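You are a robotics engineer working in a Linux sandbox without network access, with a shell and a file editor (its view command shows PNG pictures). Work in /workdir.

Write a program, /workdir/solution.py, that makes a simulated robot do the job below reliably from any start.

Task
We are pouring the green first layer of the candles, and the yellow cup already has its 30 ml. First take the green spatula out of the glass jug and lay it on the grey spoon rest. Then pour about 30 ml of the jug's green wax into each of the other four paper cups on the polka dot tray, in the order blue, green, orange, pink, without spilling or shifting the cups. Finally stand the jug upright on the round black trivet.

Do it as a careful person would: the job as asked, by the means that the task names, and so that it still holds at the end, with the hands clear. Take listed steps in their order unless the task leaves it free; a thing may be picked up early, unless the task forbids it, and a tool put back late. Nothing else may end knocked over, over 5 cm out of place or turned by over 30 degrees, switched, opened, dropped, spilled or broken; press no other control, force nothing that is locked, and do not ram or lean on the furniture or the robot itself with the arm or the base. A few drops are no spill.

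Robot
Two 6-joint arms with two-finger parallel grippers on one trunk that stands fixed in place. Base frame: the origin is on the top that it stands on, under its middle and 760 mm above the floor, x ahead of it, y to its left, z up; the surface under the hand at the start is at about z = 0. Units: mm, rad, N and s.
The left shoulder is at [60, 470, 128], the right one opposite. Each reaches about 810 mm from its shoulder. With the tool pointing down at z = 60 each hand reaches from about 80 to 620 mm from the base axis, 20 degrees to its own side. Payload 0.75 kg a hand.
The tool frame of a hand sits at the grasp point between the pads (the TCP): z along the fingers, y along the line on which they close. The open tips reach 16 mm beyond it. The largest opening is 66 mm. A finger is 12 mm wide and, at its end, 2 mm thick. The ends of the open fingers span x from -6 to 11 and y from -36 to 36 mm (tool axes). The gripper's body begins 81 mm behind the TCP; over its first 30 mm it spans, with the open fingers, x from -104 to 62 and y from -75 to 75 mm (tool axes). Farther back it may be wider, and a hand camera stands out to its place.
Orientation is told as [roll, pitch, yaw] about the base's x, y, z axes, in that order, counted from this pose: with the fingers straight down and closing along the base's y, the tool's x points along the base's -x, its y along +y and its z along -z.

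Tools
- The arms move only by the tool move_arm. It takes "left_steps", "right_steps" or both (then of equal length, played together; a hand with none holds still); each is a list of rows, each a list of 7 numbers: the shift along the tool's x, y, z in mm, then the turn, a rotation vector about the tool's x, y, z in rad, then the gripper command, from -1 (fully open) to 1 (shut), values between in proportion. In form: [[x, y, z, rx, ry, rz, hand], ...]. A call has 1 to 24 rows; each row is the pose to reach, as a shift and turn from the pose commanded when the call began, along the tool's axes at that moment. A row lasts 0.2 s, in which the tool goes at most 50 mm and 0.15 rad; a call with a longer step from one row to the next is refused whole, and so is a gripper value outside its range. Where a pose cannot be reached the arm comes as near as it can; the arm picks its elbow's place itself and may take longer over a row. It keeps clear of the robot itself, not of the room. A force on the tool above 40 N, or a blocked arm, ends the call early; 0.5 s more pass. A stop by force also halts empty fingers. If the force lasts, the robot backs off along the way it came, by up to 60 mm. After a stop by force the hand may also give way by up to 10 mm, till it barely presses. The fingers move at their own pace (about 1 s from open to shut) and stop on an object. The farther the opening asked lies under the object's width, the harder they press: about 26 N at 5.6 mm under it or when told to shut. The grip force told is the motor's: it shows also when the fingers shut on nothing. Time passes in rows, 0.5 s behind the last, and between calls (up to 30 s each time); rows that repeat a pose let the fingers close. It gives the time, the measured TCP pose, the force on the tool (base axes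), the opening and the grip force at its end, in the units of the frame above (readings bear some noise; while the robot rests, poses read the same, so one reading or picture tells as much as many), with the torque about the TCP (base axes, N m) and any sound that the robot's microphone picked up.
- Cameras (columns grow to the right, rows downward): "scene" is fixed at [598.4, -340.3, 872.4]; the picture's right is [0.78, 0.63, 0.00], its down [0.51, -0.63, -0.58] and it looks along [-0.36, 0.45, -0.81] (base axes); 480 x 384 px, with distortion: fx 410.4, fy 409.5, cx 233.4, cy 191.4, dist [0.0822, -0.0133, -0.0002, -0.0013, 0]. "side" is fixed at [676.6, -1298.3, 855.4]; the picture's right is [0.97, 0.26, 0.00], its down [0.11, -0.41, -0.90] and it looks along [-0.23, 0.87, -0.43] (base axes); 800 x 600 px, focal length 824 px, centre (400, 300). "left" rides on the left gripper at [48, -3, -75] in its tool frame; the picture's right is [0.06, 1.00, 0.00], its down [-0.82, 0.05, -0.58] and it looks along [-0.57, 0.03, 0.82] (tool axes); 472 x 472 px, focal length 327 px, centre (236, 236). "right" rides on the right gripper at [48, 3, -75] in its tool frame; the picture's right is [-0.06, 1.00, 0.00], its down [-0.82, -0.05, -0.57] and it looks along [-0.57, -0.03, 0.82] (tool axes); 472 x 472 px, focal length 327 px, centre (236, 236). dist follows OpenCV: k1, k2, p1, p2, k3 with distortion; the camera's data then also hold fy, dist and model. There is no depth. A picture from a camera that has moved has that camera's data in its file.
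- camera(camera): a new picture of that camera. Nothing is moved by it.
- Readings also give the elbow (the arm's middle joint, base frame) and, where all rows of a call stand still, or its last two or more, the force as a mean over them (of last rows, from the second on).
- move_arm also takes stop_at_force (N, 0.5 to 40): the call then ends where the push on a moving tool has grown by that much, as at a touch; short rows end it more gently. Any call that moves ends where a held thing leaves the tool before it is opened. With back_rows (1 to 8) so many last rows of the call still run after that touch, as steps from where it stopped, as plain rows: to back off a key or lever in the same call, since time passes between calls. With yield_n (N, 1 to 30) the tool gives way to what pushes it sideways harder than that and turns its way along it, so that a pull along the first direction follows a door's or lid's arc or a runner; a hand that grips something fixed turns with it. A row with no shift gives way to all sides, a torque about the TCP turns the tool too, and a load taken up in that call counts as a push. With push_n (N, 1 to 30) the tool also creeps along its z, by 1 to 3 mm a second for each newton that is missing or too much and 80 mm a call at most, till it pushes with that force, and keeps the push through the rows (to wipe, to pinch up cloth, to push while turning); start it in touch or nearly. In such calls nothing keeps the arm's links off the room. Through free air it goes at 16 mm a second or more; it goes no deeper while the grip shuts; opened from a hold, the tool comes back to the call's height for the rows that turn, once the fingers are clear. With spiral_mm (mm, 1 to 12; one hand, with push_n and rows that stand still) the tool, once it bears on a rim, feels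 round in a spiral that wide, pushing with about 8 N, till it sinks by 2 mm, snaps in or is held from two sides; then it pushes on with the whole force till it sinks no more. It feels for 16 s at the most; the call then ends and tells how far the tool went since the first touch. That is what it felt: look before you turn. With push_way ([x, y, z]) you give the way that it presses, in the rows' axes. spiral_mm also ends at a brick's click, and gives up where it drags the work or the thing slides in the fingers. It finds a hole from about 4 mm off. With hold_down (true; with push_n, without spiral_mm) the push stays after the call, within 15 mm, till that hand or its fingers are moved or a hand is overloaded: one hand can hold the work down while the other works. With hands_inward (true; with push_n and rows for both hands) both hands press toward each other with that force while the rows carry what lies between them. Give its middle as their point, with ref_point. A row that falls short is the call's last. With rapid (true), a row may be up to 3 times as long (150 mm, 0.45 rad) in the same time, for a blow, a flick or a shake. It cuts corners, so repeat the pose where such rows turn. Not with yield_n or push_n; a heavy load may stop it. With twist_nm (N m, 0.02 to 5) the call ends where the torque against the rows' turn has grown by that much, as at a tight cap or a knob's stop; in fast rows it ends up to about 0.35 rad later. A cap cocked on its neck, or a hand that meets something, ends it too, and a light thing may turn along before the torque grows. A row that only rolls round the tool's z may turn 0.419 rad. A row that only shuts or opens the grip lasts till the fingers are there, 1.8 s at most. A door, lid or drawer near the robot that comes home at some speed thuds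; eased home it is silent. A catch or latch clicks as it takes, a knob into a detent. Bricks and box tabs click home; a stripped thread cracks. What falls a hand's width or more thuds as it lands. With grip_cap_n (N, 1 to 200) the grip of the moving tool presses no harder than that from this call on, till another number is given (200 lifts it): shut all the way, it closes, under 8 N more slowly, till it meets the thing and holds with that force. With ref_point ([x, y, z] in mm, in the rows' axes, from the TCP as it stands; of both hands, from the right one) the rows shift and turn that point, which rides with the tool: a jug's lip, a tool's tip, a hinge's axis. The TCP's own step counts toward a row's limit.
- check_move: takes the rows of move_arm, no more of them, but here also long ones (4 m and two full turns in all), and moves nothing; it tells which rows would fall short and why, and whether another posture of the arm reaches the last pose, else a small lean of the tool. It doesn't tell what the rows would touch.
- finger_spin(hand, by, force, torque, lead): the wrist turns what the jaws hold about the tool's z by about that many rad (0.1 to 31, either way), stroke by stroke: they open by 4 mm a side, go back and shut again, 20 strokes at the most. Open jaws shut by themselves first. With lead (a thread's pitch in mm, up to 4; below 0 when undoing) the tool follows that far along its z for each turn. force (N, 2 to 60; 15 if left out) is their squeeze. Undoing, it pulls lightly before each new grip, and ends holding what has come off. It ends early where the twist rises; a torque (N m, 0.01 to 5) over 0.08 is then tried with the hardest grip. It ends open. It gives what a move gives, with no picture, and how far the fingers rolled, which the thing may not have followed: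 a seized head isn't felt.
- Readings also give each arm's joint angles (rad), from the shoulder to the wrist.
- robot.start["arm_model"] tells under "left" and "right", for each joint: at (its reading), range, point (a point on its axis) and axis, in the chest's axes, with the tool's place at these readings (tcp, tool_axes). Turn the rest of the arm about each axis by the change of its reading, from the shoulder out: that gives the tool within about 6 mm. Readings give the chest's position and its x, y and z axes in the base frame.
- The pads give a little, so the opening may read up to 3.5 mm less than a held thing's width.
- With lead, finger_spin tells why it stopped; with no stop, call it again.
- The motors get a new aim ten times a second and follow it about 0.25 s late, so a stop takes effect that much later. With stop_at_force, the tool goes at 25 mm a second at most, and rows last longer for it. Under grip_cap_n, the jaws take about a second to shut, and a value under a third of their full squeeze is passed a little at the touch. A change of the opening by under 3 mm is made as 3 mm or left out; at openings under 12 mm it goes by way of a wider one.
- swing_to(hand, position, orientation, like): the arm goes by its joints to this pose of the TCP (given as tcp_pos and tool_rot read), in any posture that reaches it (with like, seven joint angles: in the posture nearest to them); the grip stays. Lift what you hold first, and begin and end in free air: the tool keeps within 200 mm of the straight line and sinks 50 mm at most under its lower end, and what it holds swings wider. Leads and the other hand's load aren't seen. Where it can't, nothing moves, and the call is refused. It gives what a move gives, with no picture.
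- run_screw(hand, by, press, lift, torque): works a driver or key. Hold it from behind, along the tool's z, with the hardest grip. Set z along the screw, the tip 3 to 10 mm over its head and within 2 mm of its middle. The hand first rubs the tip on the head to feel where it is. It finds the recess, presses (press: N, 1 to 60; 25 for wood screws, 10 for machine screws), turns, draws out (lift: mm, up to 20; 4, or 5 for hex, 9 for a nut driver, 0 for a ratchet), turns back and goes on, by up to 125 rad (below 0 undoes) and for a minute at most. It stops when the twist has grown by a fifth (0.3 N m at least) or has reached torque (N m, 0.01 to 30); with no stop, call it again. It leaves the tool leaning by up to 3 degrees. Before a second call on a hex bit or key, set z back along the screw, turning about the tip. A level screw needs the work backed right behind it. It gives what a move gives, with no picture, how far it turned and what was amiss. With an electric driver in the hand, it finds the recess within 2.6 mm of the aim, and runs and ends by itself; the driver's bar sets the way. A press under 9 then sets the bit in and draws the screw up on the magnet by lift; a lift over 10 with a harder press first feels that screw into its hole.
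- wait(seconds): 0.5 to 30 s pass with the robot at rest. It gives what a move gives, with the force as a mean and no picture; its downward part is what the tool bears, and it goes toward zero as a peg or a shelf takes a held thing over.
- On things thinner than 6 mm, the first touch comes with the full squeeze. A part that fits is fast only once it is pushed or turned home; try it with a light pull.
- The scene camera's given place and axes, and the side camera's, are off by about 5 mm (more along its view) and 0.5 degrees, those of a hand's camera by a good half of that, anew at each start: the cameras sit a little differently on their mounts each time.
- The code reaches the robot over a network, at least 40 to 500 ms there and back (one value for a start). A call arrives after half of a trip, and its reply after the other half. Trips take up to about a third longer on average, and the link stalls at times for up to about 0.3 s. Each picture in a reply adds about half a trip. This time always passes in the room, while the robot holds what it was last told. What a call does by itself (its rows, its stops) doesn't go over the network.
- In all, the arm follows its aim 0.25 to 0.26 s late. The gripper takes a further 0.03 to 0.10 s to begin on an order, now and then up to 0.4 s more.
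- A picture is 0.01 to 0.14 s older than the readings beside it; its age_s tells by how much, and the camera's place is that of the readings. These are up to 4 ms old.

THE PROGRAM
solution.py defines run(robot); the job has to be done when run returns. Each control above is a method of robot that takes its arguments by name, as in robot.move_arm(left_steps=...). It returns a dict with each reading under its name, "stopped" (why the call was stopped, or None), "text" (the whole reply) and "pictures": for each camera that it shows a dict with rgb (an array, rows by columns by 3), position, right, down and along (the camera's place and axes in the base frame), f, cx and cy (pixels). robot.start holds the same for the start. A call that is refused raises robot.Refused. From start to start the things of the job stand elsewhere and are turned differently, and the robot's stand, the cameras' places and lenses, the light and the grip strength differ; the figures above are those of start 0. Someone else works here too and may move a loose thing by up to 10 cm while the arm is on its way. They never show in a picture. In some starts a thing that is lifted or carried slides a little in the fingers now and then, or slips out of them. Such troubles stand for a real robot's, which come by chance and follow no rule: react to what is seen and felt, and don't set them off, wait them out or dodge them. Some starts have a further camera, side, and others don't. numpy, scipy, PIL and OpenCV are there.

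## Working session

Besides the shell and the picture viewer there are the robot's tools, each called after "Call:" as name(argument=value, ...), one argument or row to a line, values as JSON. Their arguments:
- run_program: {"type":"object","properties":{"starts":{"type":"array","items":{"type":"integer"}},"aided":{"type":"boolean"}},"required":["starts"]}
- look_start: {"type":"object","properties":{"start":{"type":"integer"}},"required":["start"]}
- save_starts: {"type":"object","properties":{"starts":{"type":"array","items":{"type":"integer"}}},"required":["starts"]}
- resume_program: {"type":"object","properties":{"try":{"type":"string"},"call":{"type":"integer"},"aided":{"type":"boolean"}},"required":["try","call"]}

Start 0 reads:
t: 0.0
left_tcp_pos: [283.7, 212.4, 291.5]
left_tool_rot: [0.007, 0.007, -0.002]
left_contact_force: [-0.3, 0.2, -0.1]
left_moment: [-0.04, -0.01, -0.04]
left_gripper_width: 66.0
left_grip_force: 0.0
left_joint angles: [0.855, -0.033, 0.0, 1.398, 0.002, 1.787, 0.853]
left_elbow: [92.8, 433.1, 429.9]
right_tcp_pos: [278.3, -82.9, 310.5]
right_tool_rot: [-0.011, 0.005, 0.0]
right_contact_force: [0.1, -0.6, -1.4]
right_moment: [-0.01, -0.01, 0.03]
right_gripper_width: 66.0
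right_grip_force: 0.1
right_joint angles: [1.058, 0.428, 0.0, 0.682, 0.0, 2.046, 1.056]
right_elbow: [147.9, -315.1, 375.9]
chest position: [0.0, -0.1, 128.1]
chest axes: [[1.0, -0.0002, 0.0], [0.0002, 1.0, 0.0], [0.0, 0.0, 1.0]]
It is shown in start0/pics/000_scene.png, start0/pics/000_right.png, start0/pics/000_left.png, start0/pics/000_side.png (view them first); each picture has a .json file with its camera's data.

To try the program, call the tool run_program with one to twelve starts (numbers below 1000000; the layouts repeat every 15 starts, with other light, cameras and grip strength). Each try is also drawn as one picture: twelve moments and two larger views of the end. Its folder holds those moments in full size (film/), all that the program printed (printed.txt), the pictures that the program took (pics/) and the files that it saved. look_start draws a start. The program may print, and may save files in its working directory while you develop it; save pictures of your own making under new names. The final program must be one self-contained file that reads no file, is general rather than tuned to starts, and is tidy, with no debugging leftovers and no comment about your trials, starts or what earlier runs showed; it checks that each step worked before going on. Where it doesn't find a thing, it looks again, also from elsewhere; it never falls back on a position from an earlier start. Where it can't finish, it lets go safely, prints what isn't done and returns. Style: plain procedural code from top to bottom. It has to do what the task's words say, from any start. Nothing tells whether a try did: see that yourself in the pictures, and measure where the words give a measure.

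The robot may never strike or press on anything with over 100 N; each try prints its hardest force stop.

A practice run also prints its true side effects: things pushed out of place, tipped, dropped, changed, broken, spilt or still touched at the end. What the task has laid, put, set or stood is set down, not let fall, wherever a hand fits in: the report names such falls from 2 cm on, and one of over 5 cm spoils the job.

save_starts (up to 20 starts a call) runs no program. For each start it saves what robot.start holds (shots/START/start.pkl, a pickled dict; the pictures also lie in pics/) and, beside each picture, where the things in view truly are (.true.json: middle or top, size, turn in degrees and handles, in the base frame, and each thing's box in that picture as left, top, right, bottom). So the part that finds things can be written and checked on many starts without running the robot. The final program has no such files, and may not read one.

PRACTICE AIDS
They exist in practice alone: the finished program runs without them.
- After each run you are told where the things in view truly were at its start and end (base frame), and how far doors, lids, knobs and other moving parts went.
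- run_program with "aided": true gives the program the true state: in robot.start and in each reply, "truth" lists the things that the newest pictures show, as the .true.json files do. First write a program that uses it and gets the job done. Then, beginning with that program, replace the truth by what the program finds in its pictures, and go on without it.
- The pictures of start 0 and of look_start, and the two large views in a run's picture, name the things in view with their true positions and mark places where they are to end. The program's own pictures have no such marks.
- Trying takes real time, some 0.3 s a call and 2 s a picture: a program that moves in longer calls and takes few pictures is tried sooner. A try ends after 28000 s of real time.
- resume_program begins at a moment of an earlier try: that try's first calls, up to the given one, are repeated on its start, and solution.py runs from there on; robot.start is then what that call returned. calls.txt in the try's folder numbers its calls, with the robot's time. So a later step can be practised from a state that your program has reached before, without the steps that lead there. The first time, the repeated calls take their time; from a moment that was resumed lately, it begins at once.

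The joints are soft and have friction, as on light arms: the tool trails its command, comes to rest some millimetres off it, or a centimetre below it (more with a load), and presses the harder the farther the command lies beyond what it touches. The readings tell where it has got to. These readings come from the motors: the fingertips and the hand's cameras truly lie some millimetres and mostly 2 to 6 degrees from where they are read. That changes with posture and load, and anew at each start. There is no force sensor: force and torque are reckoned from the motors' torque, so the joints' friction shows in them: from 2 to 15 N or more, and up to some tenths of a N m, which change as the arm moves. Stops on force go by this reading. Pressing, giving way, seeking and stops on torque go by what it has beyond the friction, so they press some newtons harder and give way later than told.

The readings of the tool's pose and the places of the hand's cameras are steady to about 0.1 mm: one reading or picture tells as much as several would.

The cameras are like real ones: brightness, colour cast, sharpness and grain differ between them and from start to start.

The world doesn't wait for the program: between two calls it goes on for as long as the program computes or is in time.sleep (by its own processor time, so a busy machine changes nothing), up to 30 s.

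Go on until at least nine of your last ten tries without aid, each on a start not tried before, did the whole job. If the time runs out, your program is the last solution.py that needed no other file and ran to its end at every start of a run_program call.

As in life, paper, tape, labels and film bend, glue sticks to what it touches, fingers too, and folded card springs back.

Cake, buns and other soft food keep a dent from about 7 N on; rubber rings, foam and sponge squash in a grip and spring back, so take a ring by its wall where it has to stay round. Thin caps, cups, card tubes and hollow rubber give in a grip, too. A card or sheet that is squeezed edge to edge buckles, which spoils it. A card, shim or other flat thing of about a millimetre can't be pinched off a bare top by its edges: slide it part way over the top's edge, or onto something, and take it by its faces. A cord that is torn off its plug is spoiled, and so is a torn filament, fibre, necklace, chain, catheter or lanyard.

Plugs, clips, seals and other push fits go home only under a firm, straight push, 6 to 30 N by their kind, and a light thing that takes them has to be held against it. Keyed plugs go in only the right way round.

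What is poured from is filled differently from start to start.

```bash
cd /workdir; ls -laR . | head -50; for f in start0/pics/*.json; do echo $f; cat $f; echo; done; nproc; free -g; python3 -V; pip list 2>/dev/null
```

```text
.:
total 16
drwxr-xr-x  4 agent agent 4096 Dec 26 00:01 .
drwxr-xr-x 22 root  root  4096 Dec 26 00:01 ..
drwxr-xr-x  2 agent agent 4096 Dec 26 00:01 pics
drwxr-xr-x  3 agent agent 4096 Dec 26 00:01 start0

./pics:
total 8
drwxr-xr-x 2 agent agent 4096 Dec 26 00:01 .
drwxr-xr-x 4 agent agent 4096 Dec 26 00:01 ..

./start0:
total 12
drwxr-xr-x 3 agent agent 4096 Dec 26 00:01 .
drwxr-xr-x 4 agent agent 4096 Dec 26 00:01 ..
drwxr-xr-x 2 agent agent 4096 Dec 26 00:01 pics

./start0/pics:
total 1632
drwxr-xr-x 2 agent agent   4096 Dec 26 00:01 .
drwxr-xr-x 3 agent agent   4096 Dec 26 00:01 ..
-rw-r--r-- 1 agent agent    195 Jan  1  1970 000_left.json
-rw-r--r-- 1 agent agent 343558 Jan  1  1970 000_left.png
-rw-r--r-- 1 agent agent    197 Jan  1  1970 000_right.json
-rw-r--r-- 1 agent agent 298631 Jan  1  1970 000_right.png
-rw-r--r-- 1 agent agent    275 Jan  1  1970 000_scene.json
-rw-r--r-- 1 agent agent 288608 Jan  1  1970 000_scene.png
-rw-r--r-- 1 agent agent    196 Jan  1  1970 000_side.json
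-rw-r--r-- 1 agent agent 710082 Jan  1  1970 000_side.png
start0/pics/000_left.json
{"position": [236.3, 208.9, 366.8], "right": [-0.0583, 0.9983, 0.0072], "down": [0.8203, 0.0438, 0.5702], "along": [0.5689, 0.0392, -0.8215], "f": 326.6, "cx": 236.0, "cy": 236.0, "age_s": 0.029}
start0/pics/000_right.json
{"position": [231.3, -78.2, 385.3], "right": [0.0599, 0.9981, -0.0108], "down": [0.8198, -0.0429, 0.5711], "along": [0.5696, -0.0431, -0.8208], "f": 326.6, "cx": 236.0, "cy": 236.0, "age_s": 0.055}
start0/pics/000_scene.json
{"position": [598.4, -340.3, 872.4], "right": [0.7791, 0.6269, 0.0], "down": [0.5102, -0.6341, -0.5811], "along": [-0.3643, 0.4527, -0.8138], "f": 410.4, "cx": 233.4, "cy": 191.4, "fy": 409.5, "dist": [0.0822, -0.0133, -0.0002, -0.0013, 0], "model": "radial", "age_s": 0.063}
start0/pics/000_side.json
{"position": [676.6, -1298.3, 855.4], "right": [0.9663, 0.2572, 0.0], "down": [0.1095, -0.4114, -0.9048], "along": [-0.2328, 0.8744, -0.4257], "f": 824.2, "cx": 400.0, "cy": 300.0, "age_s": 0.103}
2
               total        used        free      shared  buff/cache   available
Mem:               3           0           3           0           0           3
Swap:              0           0           0
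Python 3.13.15
```

View /workdir/start0/pics/000_scene.png

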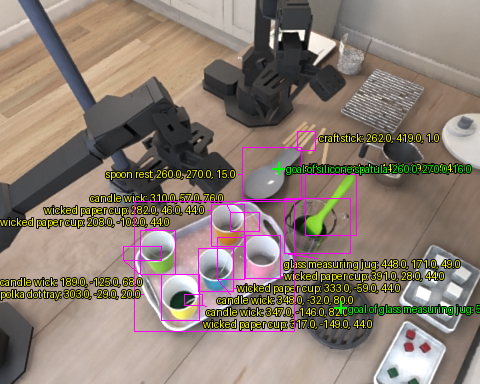

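View /workdir/start0/pics/000_right.png

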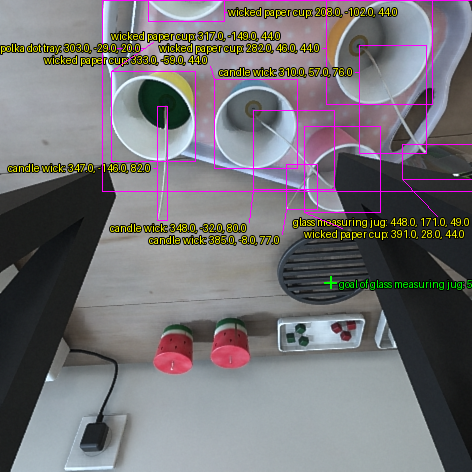

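View /workdir/start0/pics/000_left.png

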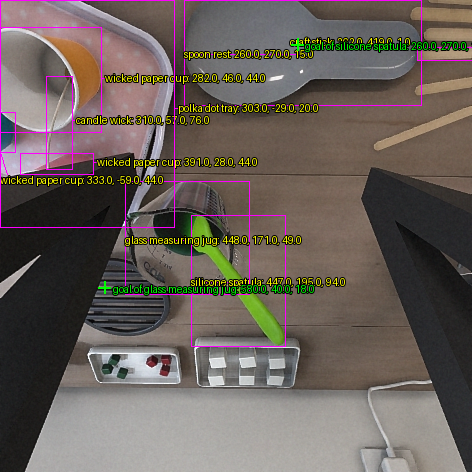

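View /workdir/start0/pics/000_side.png

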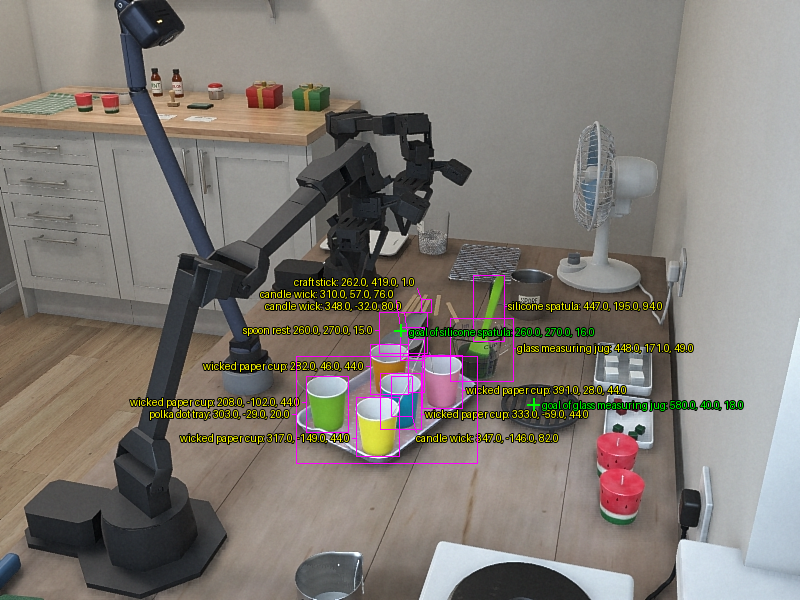

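Call:
save_starts(
  starts=[0,1,2,3,4,5,6,7,8,9,10,11,12,13,14,15,16,17,18,19],
)

```text
shots/0: start.pkl, pics/000_scene.true.json, pics/000_right.true.json, pics/000_left.true.json, pics/000_side.true.json
shots/1: start.pkl, pics/000_scene.true.json, pics/000_right.true.json, pics/000_left.true.json, pics/000_side.true.json
shots/2: start.pkl, pics/000_scene.true.json, pics/000_right.true.json, pics/000_left.true.json, pics/000_side.true.json
shots/3: start.pkl, pics/000_scene.true.json, pics/000_right.true.json, pics/000_left.true.json, pics/000_side.true.json
shots/4: start.pkl, pics/000_scene.true.json, pics/000_right.true.json, pics/000_left.true.json, pics/000_side.true.json
shots/5: start.pkl, pics/000_scene.true.json, pics/000_right.true.json, pics/000_left.true.json, pics/000_side.true.json
shots/6: start.pkl, pics/000_scene.true.json, pics/000_right.true.json, pics/000_left.true.json, pics/000_side.true.json
shots/7: start.pkl, pics/000_scene.true.json, pics/000_right.true.json, pics/000_left.true.json, pics/000_side.true.json
shots/8: start.pkl, pics/000_scene.true.json, pics/000_right.true.json, pics/000_left.true.json, pics/000_side.true.json
shots/9: start.pkl, pics/000_scene.true.json, pics/000_right.true.json, pics/000_left.true.json, pics/000_side.true.json
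shots/10: start.pkl, pics/000_scene.true.json, pics/000_right.true.json, pics/000_left.true.json, pics/000_side.true.json
shots/11: start.pkl, pics/000_scene.true.json, pics/000_right.true.json, pics/000_left.true.json, pics/000_side.true.json
shots/12: start.pkl, pics/000_scene.true.json, pics/000_right.true.json, pics/000_left.true.json, pics/000_side.true.json
shots/13: start.pkl, pics/000_scene.true.json, pics/000_right.true.json, pics/000_left.true.json, pics/000_side.true.json
shots/14: start.pkl, pics/000_scene.true.json, pics/000_right.true.json, pics/000_left.true.json, pics/000_side.true.json
shots/15: start.pkl, pics/000_scene.true.json, pics/000_right.true.json, pics/000_left.true.json, pics/000_side.true.json
shots/16: start.pkl, pics/000_scene.true.json, pics/000_right.true.json, pics/000_left.true.json, pics/000_side.true.json
shots/17: start.pkl, pics/000_scene.true.json, pics/000_right.true.json, pics/000_left.true.json, pics/000_side.true.json
shots/18: start.pkl, pics/000_scene.true.json, pics/000_right.true.json, pics/000_left.true.json, pics/000_side.true.json
shots/19: start.pkl, pics/000_scene.true.json, pics/000_right.true.json, pics/000_left.true.json, pics/000_side.true.json
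```

```bash
cd /workdir; ls -R shots | head -40; python3 -c "
import numpy, scipy, cv2, PIL; print(numpy.__version__, scipy.__version__, cv2.__version__, PIL.__version__)
import importlib
for m in ['matplotlib','sklearn','torch','skimage','numba','mujoco']:
    try: importlib.import_module(m); print(m,'yes')
    except Exception as e: print(m,'no')
"; which gcc g++
```

```text
shots:
0
1
10
11
12
13
14
15
16
17
18
19
2
3
4
5
6
7
8
9

shots/0:
pics
start.pkl

shots/0/pics:
000_left.json
000_left.png
000_left.true.json
000_right.json
000_right.png
000_right.true.json
000_scene.json
000_scene.png
000_scene.true.json
000_side.json
000_side.png
000_side.true.json

2.3.5 1.16.1 4.12.0 12.3.0
matplotlib no
sklearn no
torch no
skimage no
numba no
mujoco yeswhich: no gcc in (/usr/local/sbin:/usr/local/bin:/usr/sbin:/usr/bin:/sbin:/bin)
which: no g++ in (/usr/local/sbin:/usr/local/bin:/usr/sbin:/usr/bin:/sbin:/bin)
```

```bash
cd /workdir; cat shots/0/pics/000_scene.true.json; echo; python3 -c "
import pickle, numpy as np
s=pickle.load(open('shots/0/start.pkl','rb'))
for k,v in s.items():
    if k=='pictures':
        for c,p in v.items():
            print(c,{a:(b if a!='rgb' else b.shape) for a,b in p.items()})
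    else: print(k,':',v)
"
```

```text
{"time_s": 0.0, "things": [{"name": "silicone spatula", "centre": [447.0, 195.0, 94.0], "size": [210.0, 46.0, 9.0], "yaw": 73.0, "tilt": 57, "foot_top_z": [4.0, 185.0], "box": [305, 174, 356, 235]}, {"name": "spoon rest", "centre": [260.0, 270.0, 15.0], "size": [218.0, 95.0, 28.0], "yaw": -90.0, "tilt": 1, "foot_top_z": [-1.0, 30.0], "box": [242, 147, 301, 199]}, {"name": "glass measuring jug", "centre": [448.0, 171.0, 49.0], "size": [145.0, 104.0, 99.0], "yaw": -132.0, "tilt": 0, "foot_top_z": [0.0, 99.0], "box": [284, 198, 350, 253]}, {"name": "wicked paper cup", "centre": [333.0, -59.0, 44.0], "size": [72.0, 72.0, 81.0], "yaw": 35.0, "tilt": 0, "foot_top_z": [4.0, 85.0], "box": [198, 248, 233, 291]}, {"name": "wicked paper cup", "centre": [208.0, -102.0, 44.0], "size": [72.0, 72.0, 81.0], "yaw": -13.0, "tilt": 0, "foot_top_z": [4.0, 85.0], "box": [140, 230, 175, 274]}, {"name": "wicked paper cup", "centre": [282.0, 46.0, 44.0], "size": [72.0, 72.0, 81.0], "yaw": 80.0, "tilt": 0, "foot_top_z": [4.0, 85.0], "box": [211, 204, 244, 246]}, {"name": "wicked paper cup", "centre": [391.0, 28.0, 44.0], "size": [72.0, 72.0, 81.0], "yaw": 20.0, "tilt": 0, "foot_top_z": [4.0, 85.0], "box": [245, 235, 280, 278]}, {"name": "trivet", "top": [580.0, 40.0, 18.0], "size": [102.0, 102.0], "yaw": -90.0}, {"name": "candle wick", "centre": [348.0, -32.0, 80.0], "corners": [[363.0, -1.0, 148.0], [363.0, -1.0, 148.0], [336.0, -57.0, 10.0], [336.0, -57.0, 20.0]], "top_z": 148.0, "box": [217, 237, 244, 279]}, {"name": "candle wick", "centre": [347.0, -146.0, 82.0], "corners": [[376.0, -145.0, 154.0], [376.0, -145.0, 154.0], [320.0, -149.0, 10.0], [320.0, -149.0, 10.0]], "top_z": 154.0, "box": [184, 294, 202, 305]}, {"name": "candle wick", "centre": [189.0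, -125.0, 68.0], "corners": [[208.0, -104.0, 20.0], [208.0, -104.0, 10.0], [175.0, -158.0, 122.0], [175.0, -158.0, 122.0]], "top_z": 122.0, "box": [123, 246, 161, 260]}, {"name": "candle wick", "centre": [385.0, -8.0, 77.0], "corners": [[389.0, 14.0, 10.0], [389.0, 14.0, 10.0], [382.0, -37.0, 142.0], [382.0, -37.0, 142.0]], "top_z": 142.0}, {"name": "candle wick", "centre": [310.0, 57.0, 76.0], "corners": [[345.0, 72.0, 134.0], [345.0, 72.0, 134.0], [285.0, 51.0, 20.0], [284.0, 49.0, 10.0]], "top_z": 134.0, "box": [230, 212, 259, 231]}, {"name": "wicked paper cup", "centre": [317.0, -149.0, 44.0], "size": [72.0, 72.0, 81.0], "yaw": -65.0, "tilt": 0, "foot_top_z": [4.0, 85.0], "box": [161, 274, 199, 320]}, {"name": "polka dot tray", "centre": [303.0, -29.0, 20.0], "size": [336.0, 221.0, 40.0], "yaw": -112.0, "tilt": 0, "foot_top_z": [0.0, 41.0], "box": [134, 201, 294, 331]}, {"name": "craft stick", "centre": [262.0, 419.0, 1.0], "size": [113.0, 10.0, 2.0], "yaw": -88.0, "tilt": 0, "foot_top_z": [0.0, 2.0], "box": [297, 131, 315, 150]}]}
stopped : None
text : t: 0.0
left_tcp_pos: [283.7, 212.4, 291.5]
left_tool_rot: [0.007, 0.007, -0.002]
left_contact_force: [-0.3, 0.2, -0.1]
left_moment: [-0.04, -0.01, -0.04]
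left_gripper_width: 66.0
left_grip_force: 0.0
left_joint angles: [0.855, -0.033, 0.0, 1.398, 0.002, 1.787, 0.853]
left_elbow: [92.8, 433.1, 429.9]
right_tcp_pos: [278.3, -82.9, 310.5]
right_tool_rot: [-0.011, 0.005, 0.0]
right_contact_force: [0.1, -0.6, -1.4]
right_moment: [-0.01, -0.01, 0.03]
right_gripper_width: 66.0
right_grip_force: 0.1
right_joint angles: [1.058, 0.428, 0.0, 0.682, 0.0, 2.046, 1.056]
right_elbow: [147.9, -315.1, 375.9]
chest position: [0.0, -0.1, 128.1]
chest axes: [[1.0, -0.0002, 0.0], [0.0002, 1.0, 0.0], [0.0, 0.0, 1.0]]
t : 0.0
left_tcp_pos : [283.7, 212.4, 291.5]
left_tool_rot : [0.007, 0.007, -0.002]
left_contact_force : [-0.3, 0.2, -0.1]
left_moment : [-0.04, -0.01, -0.04]
left_gripper_width : 66.0
left_grip_force : 0.0
left_joint angles : [0.855, -0.033, 0.0, 1.398, 0.002, 1.787, 0.853]
left_elbow : [92.8, 433.1, 429.9]
right_tcp_pos : [278.3, -82.9, 310.5]
right_tool_rot : [-0.011, 0.005, 0.0]
right_contact_force : [0.1, -0.6, -1.4]
right_moment : [-0.01, -0.01, 0.03]
right_gripper_width : 66.0
right_grip_force : 0.1
right_joint angles : [1.058, 0.428, 0.0, 0.682, 0.0, 2.046, 1.056]
right_elbow : [147.9, -315.1, 375.9]
chest position : [0.0, -0.1, 128.1]
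chest axes : [[1.0, -0.0002, 0.0], [0.0002, 1.0, 0.0], [0.0, 0.0, 1.0]]
scene {'position': array([ 598.4, -340.3,  872.4]), 'right': array([0.7791, 0.6269, 0.    ]), 'down': array([ 0.5102, -0.6341, -0.5811]), 'along': array([-0.3643,  0.4527, -0.8138]), 'f': 410.4, 'cx': 233.4, 'cy': 191.4, 'fy': 409.5, 'dist': array([ 0.0822, -0.0133, -0.0002, -0.0013,  0.    ]), 'model': 'radial', 'age_s': 0.063, 'rgb': (384, 480, 3)}
right {'position': array([231.3, -78.2, 385.3]), 'right': array([ 0.0599,  0.9981, -0.0108]), 'down': array([ 0.8198, -0.0429,  0.5711]), 'along': array([ 0.5696, -0.0431, -0.8208]), 'f': 326.6, 'cx': 236.0, 'cy': 236.0, 'age_s': 0.055, 'rgb': (472, 472, 3)}
left {'position': array([236.3, 208.9, 366.8]), 'right': array([-0.0583,  0.9983,  0.0072]), 'down': array([0.8203, 0.0438, 0.5702]), 'along': array([ 0.5689,  0.0392, -0.8215]), 'f': 326.6, 'cx': 236.0, 'cy': 236.0, 'age_s': 0.029, 'rgb': (472, 472, 3)}
side {'position': array([  676.6, -1298.3,   855.4]), 'right': array([0.9663, 0.2572, 0.    ]), 'down': array([ 0.1095, -0.4114, -0.9048]), 'along': array([-0.2328,  0.8744, -0.4257]), 'f': 824.2, 'cx': 400.0, 'cy': 300.0, 'age_s': 0.103, 'rgb': (600, 800, 3)}
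arm_model : {'left': {'at': [0.85521, -0.03368, 0.0, 1.39888, 0.00105, 1.78634, 0.85347], 'range': [[-3.05433, 3.05433], [-1.81514, 1.22173], [0.0, 0.0], [0.03491, 3.10669], [-3.05433, 3.05433], [-1.8326, 2.19911], [-3.05433, 3.05433]], 'point': [[60.0, 470.0, -48.0], [60.0, 470.0, 0.0], [60.0, 470.0, 0.0], [92.4, 432.7, 301.9], [220.9, 284.9, 342.7], [285.1, 211.1, 363.1], [284.3, 211.8, 258.4]], 'axis': [[0.0, 0.0, -1.0], [0.7547, 0.6561, 0.0], [0.0, 0.0, 0.0], [0.7547, 0.6561, 0.0], [-0.6422, 0.7388, -0.2041], [0.7549, 0.6559, -0.0011], [0.0074, -0.0068, 0.9999]], 'slides': [False, False, False, False, False, False, False], 'tcp': [283.7, 212.4, 163.4], 'tool_axes': [[-1.0, 0.0012, 0.0066], [0.0012, 1.0, 0.0068], [-0.0066, 0.0068, -1.0]]}, 'right': {'at': [1.05697, 0.42708, 0.0, 0.68173, 0.0007, 2.04535, 1.05627], 'range': [[-3.05433, 3.05433], [-1.81514, 1.22173], [0.0, 0.0], [0.03491, 3.10669], [-3.05433, 3.05433], [-1.8326, 2.19911], [-3.05433, 3.05433]], 'point': [[60.0, -470.0, -48.0], [60.0, -470.0, 0.0], [60.0, -470.0, 0.0], [147.7, -314.6, 248.4], [235.7, -158.7, 337.6], [279.7, -80.7, 382.1], [279.0, -81.8, 277.4]], 'axis': [[0.0, 0.0, 1.0], [-0.8708, 0.4916, 0.0], [0.0, 0.0, 0.0], [-0.8708, 0.4916, 0.0], [0.4401, 0.7796, 0.4457], [-0.871, 0.4913, 0.0006], [-0.0067, -0.0107, -0.9999]], 'slides': [False, False, False, False, False, False, False], 'tcp': [278.5, -82.9, 182.4], 'tool_axes': [[-1.0, 0.0, 0.0059], [-0.0001, 0.9999, -0.0107], [-0.0059, -0.0107, -0.9999]]}}
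```

```bash
cd /workdir; mkdir -p dev view; cat > dev/summ.py <<'E'
import pickle, json, numpy as np, cv2
for i in range(20):
    s=pickle.load(open(f'shots/{i}/start.pkl','rb'))
    t=json.load(open(f'shots/{i}/pics/000_scene.true.json'))['things']
    print('---',i,list(s['pictures']), 'L',s['left_tcp_pos'],s['left_tool_rot'],'R',s['right_tcp_pos'],s['right_tool_rot'],'scene',s['pictures']['scene']['position'],s['pictures']['scene']['f'], 'sh', s['arm_model']['left']['point'][1], s['chest position'])
    for x in t:
        if x['name'] in('candle wick','craft stick'): continue
        print('   ',x['name'],x.get('centre',x.get('top')),x['size'],x.get('yaw'),x.get('tilt'),x.get('foot_top_z'))
ims=[]
for i in range(20):
    s=pickle.load(open(f'shots/{i}/start.pkl','rb'))
    ims.append(s['pictures']['scene']['rgb'][:,:,::-1])
for k in range(0,20,6):
    g=ims[k:k+6]
    while len(g)<6:g.append(np.zeros_like(g[0]))
    cv2.imwrite(f'view/scenes{k}.png',np.vstack([np.hstack(g[:3]),np.hstack(g[3:])]))
E
python3 dev/summ.py
```

```text
--- 0 ['scene', 'right', 'left', 'side'] L [283.7, 212.4, 291.5] [0.007, 0.007, -0.002] R [278.3, -82.9, 310.5] [-0.011, 0.005, 0.0] scene [ 598.4 -340.3  872.4] 410.4 sh [60.0, 470.0, 0.0] [0.0, -0.1, 128.1]
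    silicone spatula [447.0, 195.0, 94.0] [210.0, 46.0, 9.0] 73.0 57 [4.0, 185.0]
    spoon rest [260.0, 270.0, 15.0] [218.0, 95.0, 28.0] -90.0 1 [-1.0, 30.0]
    glass measuring jug [448.0, 171.0, 49.0] [145.0, 104.0, 99.0] -132.0 0 [0.0, 99.0]
    wicked paper cup [333.0, -59.0, 44.0] [72.0, 72.0, 81.0] 35.0 0 [4.0, 85.0]
    wicked paper cup [208.0, -102.0, 44.0] [72.0, 72.0, 81.0] -13.0 0 [4.0, 85.0]
    wicked paper cup [282.0, 46.0, 44.0] [72.0, 72.0, 81.0] 80.0 0 [4.0, 85.0]
    wicked paper cup [391.0, 28.0, 44.0] [72.0, 72.0, 81.0] 20.0 0 [4.0, 85.0]
    trivet [580.0, 40.0, 18.0] [102.0, 102.0] -90.0 None None
    wicked paper cup [317.0, -149.0, 44.0] [72.0, 72.0, 81.0] -65.0 0 [4.0, 85.0]
    polka dot tray [303.0, -29.0, 20.0] [336.0, 221.0, 40.0] -112.0 0 [0.0, 41.0]
--- 1 ['scene', 'right', 'left', 'side'] L [322.2, 267.7, 291.9] [0.005, 0.005, -0.002] R [300.6, -469.8, 327.0] [0.0, 0.003, -0.002] scene [ 801.4 -706.8  663.9] 480.9 sh [60.0, 470.0, 0.0] [0.2, -0.2, 127.8]
    silicone spatula [447.0, 195.0, 94.0] [210.0, 46.0, 9.0] 73.0 57 [4.0, 185.0]
    spoon rest [260.0, 270.0, 15.0] [218.0, 95.0, 28.0] -90.0 1 [-1.0, 30.0]
    glass measuring jug [448.0, 171.0, 49.0] [145.0, 104.0, 99.0] -132.0 0 [0.0, 99.0]
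    wicked paper cup [333.0, -59.0, 44.0] [72.0, 72.0, 81.0] 35.0 0 [4.0, 85.0]
    wicked paper cup [246.0, -58.0, 44.0] [72.0, 72.0, 81.0] -50.0 0 [4.0, 85.0]
    wicked paper cup [285.0, 60.0, 44.0] [72.0, 72.0, 81.0] 8.0 0 [4.0, 85.0]
    wicked paper cup [391.0, 28.0, 44.0] [72.0, 72.0, 81.0] 20.0 0 [4.0, 85.0]
    trivet [580.0, 40.0, 18.0] [102.0, 102.0] -90.0 None None
    steel wax pitcher [363.0, -576.0, 48.0] [134.0, 86.0, 95.0] 60.0 0 [0.0, 95.0]Traceback (most recent call last):
  File "/workdir/dev/summ.py", line 8, in <module>
    print('   ',x['name'],x.get('centre',x.get('top')),x['size'],x.get('yaw'),x.get('tilt'),x.get('foot_top_z'))
                                                       ~^^^^^^^^
KeyError: 'size'
```

```bash
cd /workdir; cat > dev/summ.py <<'E'
import pickle, json, numpy as np, cv2
for i in range(20):
    s=pickle.load(open(f'shots/{i}/start.pkl','rb'))
    t=json.load(open(f'shots/{i}/pics/000_scene.true.json'))['things']
    print('---',i,list(s['pictures']), 'L',s['left_tcp_pos'],'R',s['right_tcp_pos'],'scene',s['pictures']['scene']['position'],s['pictures']['scene']['f'],s['pictures']['scene']['rgb'].shape, s['chest position'])
    cups=[]
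    for x in t:
        if x['name'] in('candle wick','craft stick'): continue
        if x['name']=='wicked paper cup': cups.append([int(v) for v in x['centre'][:2]]); continue
        if x['name'] in ('silicone spatula','spoon rest','glass measuring jug','trivet','polka dot tray'):
            print('   ',x['name'][:9],x.get('centre',x.get('top')),x.get('yaw'),x.get('tilt'),x.get('foot_top_z'))
        else: print('    +',x['name'],x.get('centre',x.get('top')))
    print('    cups',cups)
ims=[]
for i in range(20):
    s=pickle.load(open(f'shots/{i}/start.pkl','rb'))
    ims.append(cv2.resize(s['pictures']['scene']['rgb'][:,:,::-1],(480,384)))
for k in range(0,20,9):
    g=ims[k:k+9]
    while len(g)<9:g.append(np.zeros_like(g[0]))
    cv2.imwrite(f'view/scenes{k}.png',np.vstack([np.hstack(g[:3]),np.hstack(g[3:6]),np.hstack(g[6:])]))
E
python3 dev/summ.py
```

```text
--- 0 ['scene', 'right', 'left', 'side'] L [283.7, 212.4, 291.5] R [278.3, -82.9, 310.5] scene [ 598.4 -340.3  872.4] 410.4 (384, 480, 3) [0.0, -0.1, 128.1]
    silicone  [447.0, 195.0, 94.0] 73.0 57 [4.0, 185.0]
    spoon res [260.0, 270.0, 15.0] -90.0 1 [-1.0, 30.0]
    glass mea [448.0, 171.0, 49.0] -132.0 0 [0.0, 99.0]
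    trivet [580.0, 40.0, 18.0] -90.0 None None
    polka dot [303.0, -29.0, 20.0] -112.0 0 [0.0, 41.0]
    cups [[333, -59], [208, -102], [282, 46], [391, 28], [317, -149]]
--- 1 ['scene', 'right', 'left', 'side'] L [322.2, 267.7, 291.9] R [300.6, -469.8, 327.0] scene [ 801.4 -706.8  663.9] 480.9 (384, 480, 3) [0.2, -0.2, 127.8]
    silicone  [447.0, 195.0, 94.0] 73.0 57 [4.0, 185.0]
    spoon res [260.0, 270.0, 15.0] -90.0 1 [-1.0, 30.0]
    glass mea [448.0, 171.0, 49.0] -132.0 0 [0.0, 99.0]
    trivet [580.0, 40.0, 18.0] -90.0 None None
    + steel wax pitcher [363.0, -576.0, 48.0]
    + left hot plate heat dial [473.0, -545.0, 43.0]
    cups [[333, -59], [246, -58], [285, 60], [391, 28]]
--- 2 ['scene', 'right', 'left', 'side'] L [296.9, 193.1, 290.7] R [282.1, -69.3, 290.0] scene [ 593.1 -490.6  725.6] 465.2 (384, 480, 3) [-0.0, 0.1, 128.0]
    silicone  [447.0, 195.0, 94.0] 73.0 57 [4.0, 185.0]
    spoon res [260.0, 270.0, 15.0] -90.0 1 [-1.0, 30.0]
    glass mea [448.0, 171.0, 49.0] -132.0 0 [0.0, 99.0]
    trivet [580.0, 40.0, 18.0] -90.0 None None
    polka dot [303.0, -29.0, 20.0] -112.0 0 [0.0, 41.0]
    cups [[333, -59], [246, -58], [283, 57], [391, 28], [317, -149]]
--- 3 ['scene', 'right', 'left', 'side'] L [317.2, 272.9, 291.7] R [282.7, -66.4, 289.6] scene [ 425.3 -594.9  639.7] 459.2 (384, 480, 3) [-0.1, -0.0, 127.9]
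    silicone  [447.0, 195.0, 94.0] 73.0 57 [4.0, 185.0]
    spoon res [260.0, 270.0, 15.0] -90.0 1 [-1.0, 30.0]
    glass mea [448.0, 171.0, 49.0] -132.0 0 [0.0, 99.0]
    trivet [580.0, 40.0, 18.0] -90.0 None None
    polka dot [303.0, -29.0, 20.0] -112.0 0 [0.0, 41.0]
    cups [[333, -59], [246, -58], [285, 64], [391, 28], [317, -149]]
--- 4 ['scene', 'right', 'left', 'side'] L [289.0, 205.2, 290.9] R [284.5, -56.6, 289.7] scene [ 683.4 -246.6  887.5] 367.9 (384, 480, 3) [-0.1, -0.0, 128.0]
    silicone  [447.0, 195.0, 94.0] 73.0 57 [4.0, 185.0]
    spoon res [260.0, 270.0, 15.0] -90.0 1 [-1.0, 30.0]
    glass mea [448.0, 171.0, 49.0] -132.0 0 [0.0, 99.0]
    trivet [580.0, 40.0, 18.0] -90.0 None None
    polka dot [303.0, -29.0, 20.0] -112.0 0 [0.0, 41.0]
    cups [[333, -59], [246, -58], [282, 57], [391, 28], [317, -149]]
--- 5 ['scene', 'right', 'left', 'side'] L [287.8, 207.7, 291.0] R [282.5, -66.2, 289.5] scene [ 486.7 -535.7  713.1] 455.6 (384, 480, 3) [-0.1, 0.1, 128.0]
    silicone  [447.0, 195.0, 94.0] 73.0 57 [4.0, 185.0]
    spoon res [260.0, 270.0, 15.0] -90.0 1 [-1.0, 30.0]
    glass mea [448.0, 171.0, 49.0] -132.0 0 [0.0, 99.0]
    trivet [580.0, 40.0, 18.0] -90.0 None None
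    polka dot [303.0, -29.0, 20.0] -112.0 0 [0.0, 41.0]
    cups [[333, -59], [246, -58], [291, 54], [391, 28], [317, -149]]
--- 6 ['scene', 'right', 'left', 'side'] L [301.6, 186.6, 290.9] R [300.7, -469.7, 326.2] scene [ 197.7 -567.5  981.8] 518.2 (384, 480, 3) [0.0, 0.0, 128.0]
    silicone  [447.0, 195.0, 94.0] 73.0 57 [4.0, 185.0]
    spoon res [260.0, 270.0, 15.0] -90.0 1 [-1.0, 30.0]
    glass mea [448.0, 171.0, 49.0] -132.0 0 [0.0, 99.0]
    trivet [580.0, 40.0, 18.0] -90.0 None None
    + steel wax pitcher [363.0, -576.0, 48.0]
    + left hot plate heat dial [473.0, -545.0, 43.0]
    polka dot [303.0, -29.0, 20.0] -112.0 0 [0.0, 41.0]
    cups [[333, -59], [246, -58], [283, 74], [391, 28]]
--- 7 ['scene', 'right', 'left', 'side'] L [281.1, 215.9, 291.1] R [286.7, -43.8, 289.6] scene [ 793.2 -612.2 1036.6] 518.2 (384, 480, 3) [-0.1, -0.1, 128.1]
    silicone  [447.0, 195.0, 94.0] 73.0 57 [4.0, 185.0]
    spoon res [260.0, 270.0, 15.0] -90.0 1 [-1.0, 30.0]
    glass mea [448.0, 171.0, 49.0] -132.0 0 [0.0, 99.0]
    trivet [580.0, 40.0, 18.0] -90.0 None None
    polka dot [303.0, -29.0, 20.0] -112.0 0 [0.0, 41.0]
    cups [[333, -59], [209, -100], [284, 50], [391, 28], [317, -149]]
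--- 8 ['scene', 'right', 'left', 'side'] L [309.4, 173.6, 290.0] R [283.5, -63.2, 289.8] scene [ 592.8 -479.7  739.3] 470.4 (384, 480, 3) [0.0, -0.2, 128.0]
    silicone  [447.0, 195.0, 94.0] 73.0 57 [4.0, 185.0]
    spoon res [260.0, 270.0, 15.0] -90.0 1 [-1.0, 30.0]
    glass mea [448.0, 171.0, 49.0] -132.0 0 [0.0, 99.0]
    trivet [580.0, 40.0, 18.0] -90.0 None None
    polka dot [303.0, -29.0, 20.0] -112.0 0 [0.0, 41.0]
    cups [[333, -59], [213, -77], [287, 34], [391, 28], [317, -149]]
--- 9 ['scene', 'right', 'left', 'side'] L [284.4, 212.0, 330.3] R [285.3, -55.7, 289.8] scene [670.3 673.3 774.3] 481.2 (384, 480, 3) [0.2, 0.1, 127.9]
    silicone  [447.0, 195.0, 94.0] 73.0 57 [4.0, 185.0]
    spoon res [260.0, 270.0, 15.0] -90.0 1 [-1.0, 30.0]
    glass mea [448.0, 171.0, 49.0] -132.0 0 [0.0, 99.0]
    trivet [580.0, 40.0, 18.0] -90.0 None None
    polka dot [303.0, -29.0, 20.0] -112.0 0 [0.0, 41.0]
    cups [[333, -59], [246, -58], [280, 60], [391, 28], [317, -149]]
--- 10 ['scene', 'right', 'left', 'side'] L [295.9, 194.6, 291.3] R [284.3, -58.8, 290.0] scene [692.4 481.4 898.2] 484.8 (384, 480, 3) [-0.0, -0.1, 128.1]
    silicone  [447.0, 195.0, 94.0] 73.0 57 [4.0, 185.0]
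    spoon res [260.0, 270.0, 15.0] -90.0 1 [-1.0, 30.0]
    glass mea [448.0, 171.0, 49.0] -132.0 0 [0.0, 99.0]
    trivet [580.0, 40.0, 18.0] -90.0 None None
    polka dot [303.0, -29.0, 20.0] -112.0 0 [0.0, 41.0]
    cups [[333, -59], [232, -29], [289, 85], [391, 28], [317, -149]]
--- 11 ['scene', 'right', 'left', 'side'] L [280.3, 217.2, 290.9] R [285.6, -51.6, 289.7] scene [ 631.7 -582.9 1129.9] 518.2 (384, 480, 3) [0.1, -0.0, 127.9]
    silicone  [447.0, 195.0, 94.0] 73.0 57 [4.0, 185.0]
    spoon res [260.0, 270.0, 15.0] -90.0 1 [-1.0, 30.0]
    glass mea [448.0, 171.0, 49.0] -132.0 0 [0.0, 99.0]
    trivet [580.0, 40.0, 18.0] -90.0 None None
    polka dot [303.0, -29.0, 20.0] -112.0 0 [0.0, 41.0]
    cups [[333, -59], [213, -81], [287, 34], [391, 28], [317, -149]]
--- 12 ['scene', 'right', 'left', 'side'] L [283.7, 212.9, 321.1] R [300.5, -470.1, 326.8] scene [ -41.  -618.1  856.3] 481.6 (384, 480, 3) [0.0, 0.1, 127.9]
    silicone  [447.0, 195.0, 94.0] 73.0 57 [4.0, 185.0]
    spoon res [260.0, 270.0, 15.0] -90.0 1 [-1.0, 30.0]
    glass mea [448.0, 171.0, 49.0] -132.0 0 [0.0, 99.0]
    trivet [580.0, 40.0, 18.0] -90.0 None None
    + steel wax pitcher [363.0, -576.0, 48.0]
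    + left hot plate heat dial [473.0, -545.0, 43.0]
    cups [[333, -59], [246, -58], [272, 59], [391, 28]]
--- 13 ['scene', 'right', 'left', 'side'] L [305.5, 179.8, 290.7] R [284.5, -58.4, 289.1] scene [ 672.3 -397.1  783.4] 410.2 (384, 480, 3) [-0.3, 0.1, 128.1]
    silicone  [447.0, 195.0, 94.0] 73.0 57 [4.0, 185.0]
    spoon res [260.0, 270.0, 15.0] -90.0 1 [-1.0, 30.0]
    glass mea [448.0, 171.0, 49.0] -132.0 0 [0.0, 99.0]
    trivet [580.0, 40.0, 18.0] -90.0 None None
    polka dot [303.0, -29.0, 20.0] -112.0 0 [0.0, 41.0]
    cups [[333, -59], [216, -85], [287, 34], [391, 28], [317, -149]]
--- 14 ['scene', 'right', 'left', 'side'] L [300.4, 188.4, 291.0] R [281.7, -68.8, 289.8] scene [ 651.3 -380.6  809.1] 408.7 (384, 480, 3) [0.1, -0.2, 128.2]
    silicone  [447.0, 195.0, 94.0] 73.0 57 [4.0, 185.0]
    spoon res [260.0, 270.0, 15.0] -90.0 1 [-1.0, 30.0]
    glass mea [448.0, 171.0, 49.0] -132.0 0 [0.0, 99.0]
    trivet [580.0, 40.0, 18.0] -90.0 None None
    polka dot [303.0, -29.0, 20.0] -112.0 0 [0.0, 41.0]
    cups [[333, -59], [246, -58], [291, 78], [391, 28], [317, -149]]
--- 15 ['scene', 'right', 'left', 'side'] L [293.2, 199.0, 291.4] R [286.9, -46.1, 289.1] scene [ 600.9 -343.4  869.2] 410.6 (384, 480, 3) [-0.0, 0.2, 128.0]
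    silicone  [447.0, 195.0, 94.0] 73.0 57 [4.0, 185.0]
    spoon res [260.0, 270.0, 15.0] -90.0 1 [-1.0, 30.0]
    glass mea [448.0, 171.0, 49.0] -132.0 0 [0.0, 99.0]
    trivet [580.0, 40.0, 18.0] -90.0 None None
    polka dot [303.0, -29.0, 20.0] -112.0 0 [0.0, 41.0]
    cups [[333, -59], [208, -102], [282, 46], [391, 28], [317, -149]]
--- 16 ['scene', 'right', 'left', 'side'] L [288.5, 206.5, 291.9] R [278.9, -81.4, 290.1] scene [ 670.6 -492.6  672.4] 458.4 (384, 480, 3) [-0.1, 0.3, 127.9]
    silicone  [447.0, 195.0, 94.0] 73.0 57 [4.0, 185.0]
    spoon res [260.0, 270.0, 15.0] -90.0 1 [-1.0, 30.0]
    glass mea [448.0, 171.0, 49.0] -132.0 0 [0.0, 99.0]
    trivet [580.0, 40.0, 18.0] -90.0 None None
    polka dot [303.0, -29.0, 20.0] -112.0 0 [0.0, 41.0]
    cups [[333, -59], [246, -58], [285, 60], [391, 28], [317, -149]]
--- 17 ['scene', 'right', 'left', 'side'] L [298.7, 190.9, 290.2] R [278.0, -83.3, 289.9] scene [ 614.7 -289.5  895.1] 390.9 (384, 480, 3) [0.1, 0.0, 127.9]
    silicone  [447.0, 195.0, 94.0] 73.0 57 [4.0, 185.0]
    spoon res [260.0, 270.0, 15.0] -90.0 1 [-1.0, 30.0]
    glass mea [448.0, 171.0, 49.0] -132.0 0 [0.0, 99.0]
    trivet [580.0, 40.0, 18.0] -90.0 None None
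    polka dot [303.0, -29.0, 20.0] -112.0 0 [0.0, 41.0]
    cups [[333, -59], [246, -58], [283, 57], [391, 28], [317, -149]]
--- 18 ['scene', 'right', 'left', 'side'] L [295.0, 197.0, 291.2] R [278.9, -80.5, 289.9] scene [665.1 605.7 836.3] 466.7 (384, 480, 3) [0.0, -0.0, 128.0]
    silicone  [447.0, 195.0, 94.0] 73.0 57 [4.0, 185.0]
    spoon res [260.0, 270.0, 15.0] -90.0 1 [-1.0, 30.0]
    glass mea [448.0, 171.0, 49.0] -132.0 0 [0.0, 99.0]
    trivet [580.0, 40.0, 18.0] -90.0 None None
    polka dot [303.0, -29.0, 20.0] -112.0 0 [0.0, 41.0]
    cups [[333, -59], [246, -58], [285, 64], [391, 28], [317, -149]]
--- 19 ['scene', 'right', 'left', 'side'] L [322.2, 267.3, 291.1] R [284.0, -59.7, 289.6] scene [-232.   484.9  756. ] 452.5 (384, 480, 3) [-0.0, 0.1, 128.0]
    silicone  [447.0, 195.0, 94.0] 73.0 57 [4.0, 185.0]
    spoon res [260.0, 270.0, 15.0] -90.0 1 [-1.0, 30.0]
    glass mea [448.0, 171.0, 49.0] -132.0 0 [0.0, 99.0]
    trivet [580.0, 40.0, 18.0] -90.0 None None
    polka dot [303.0, -29.0, 20.0] -112.0 0 [0.0, 41.0]
    cups [[333, -59], [246, -58], [282, 57], [391, 28], [317, -149]]
```

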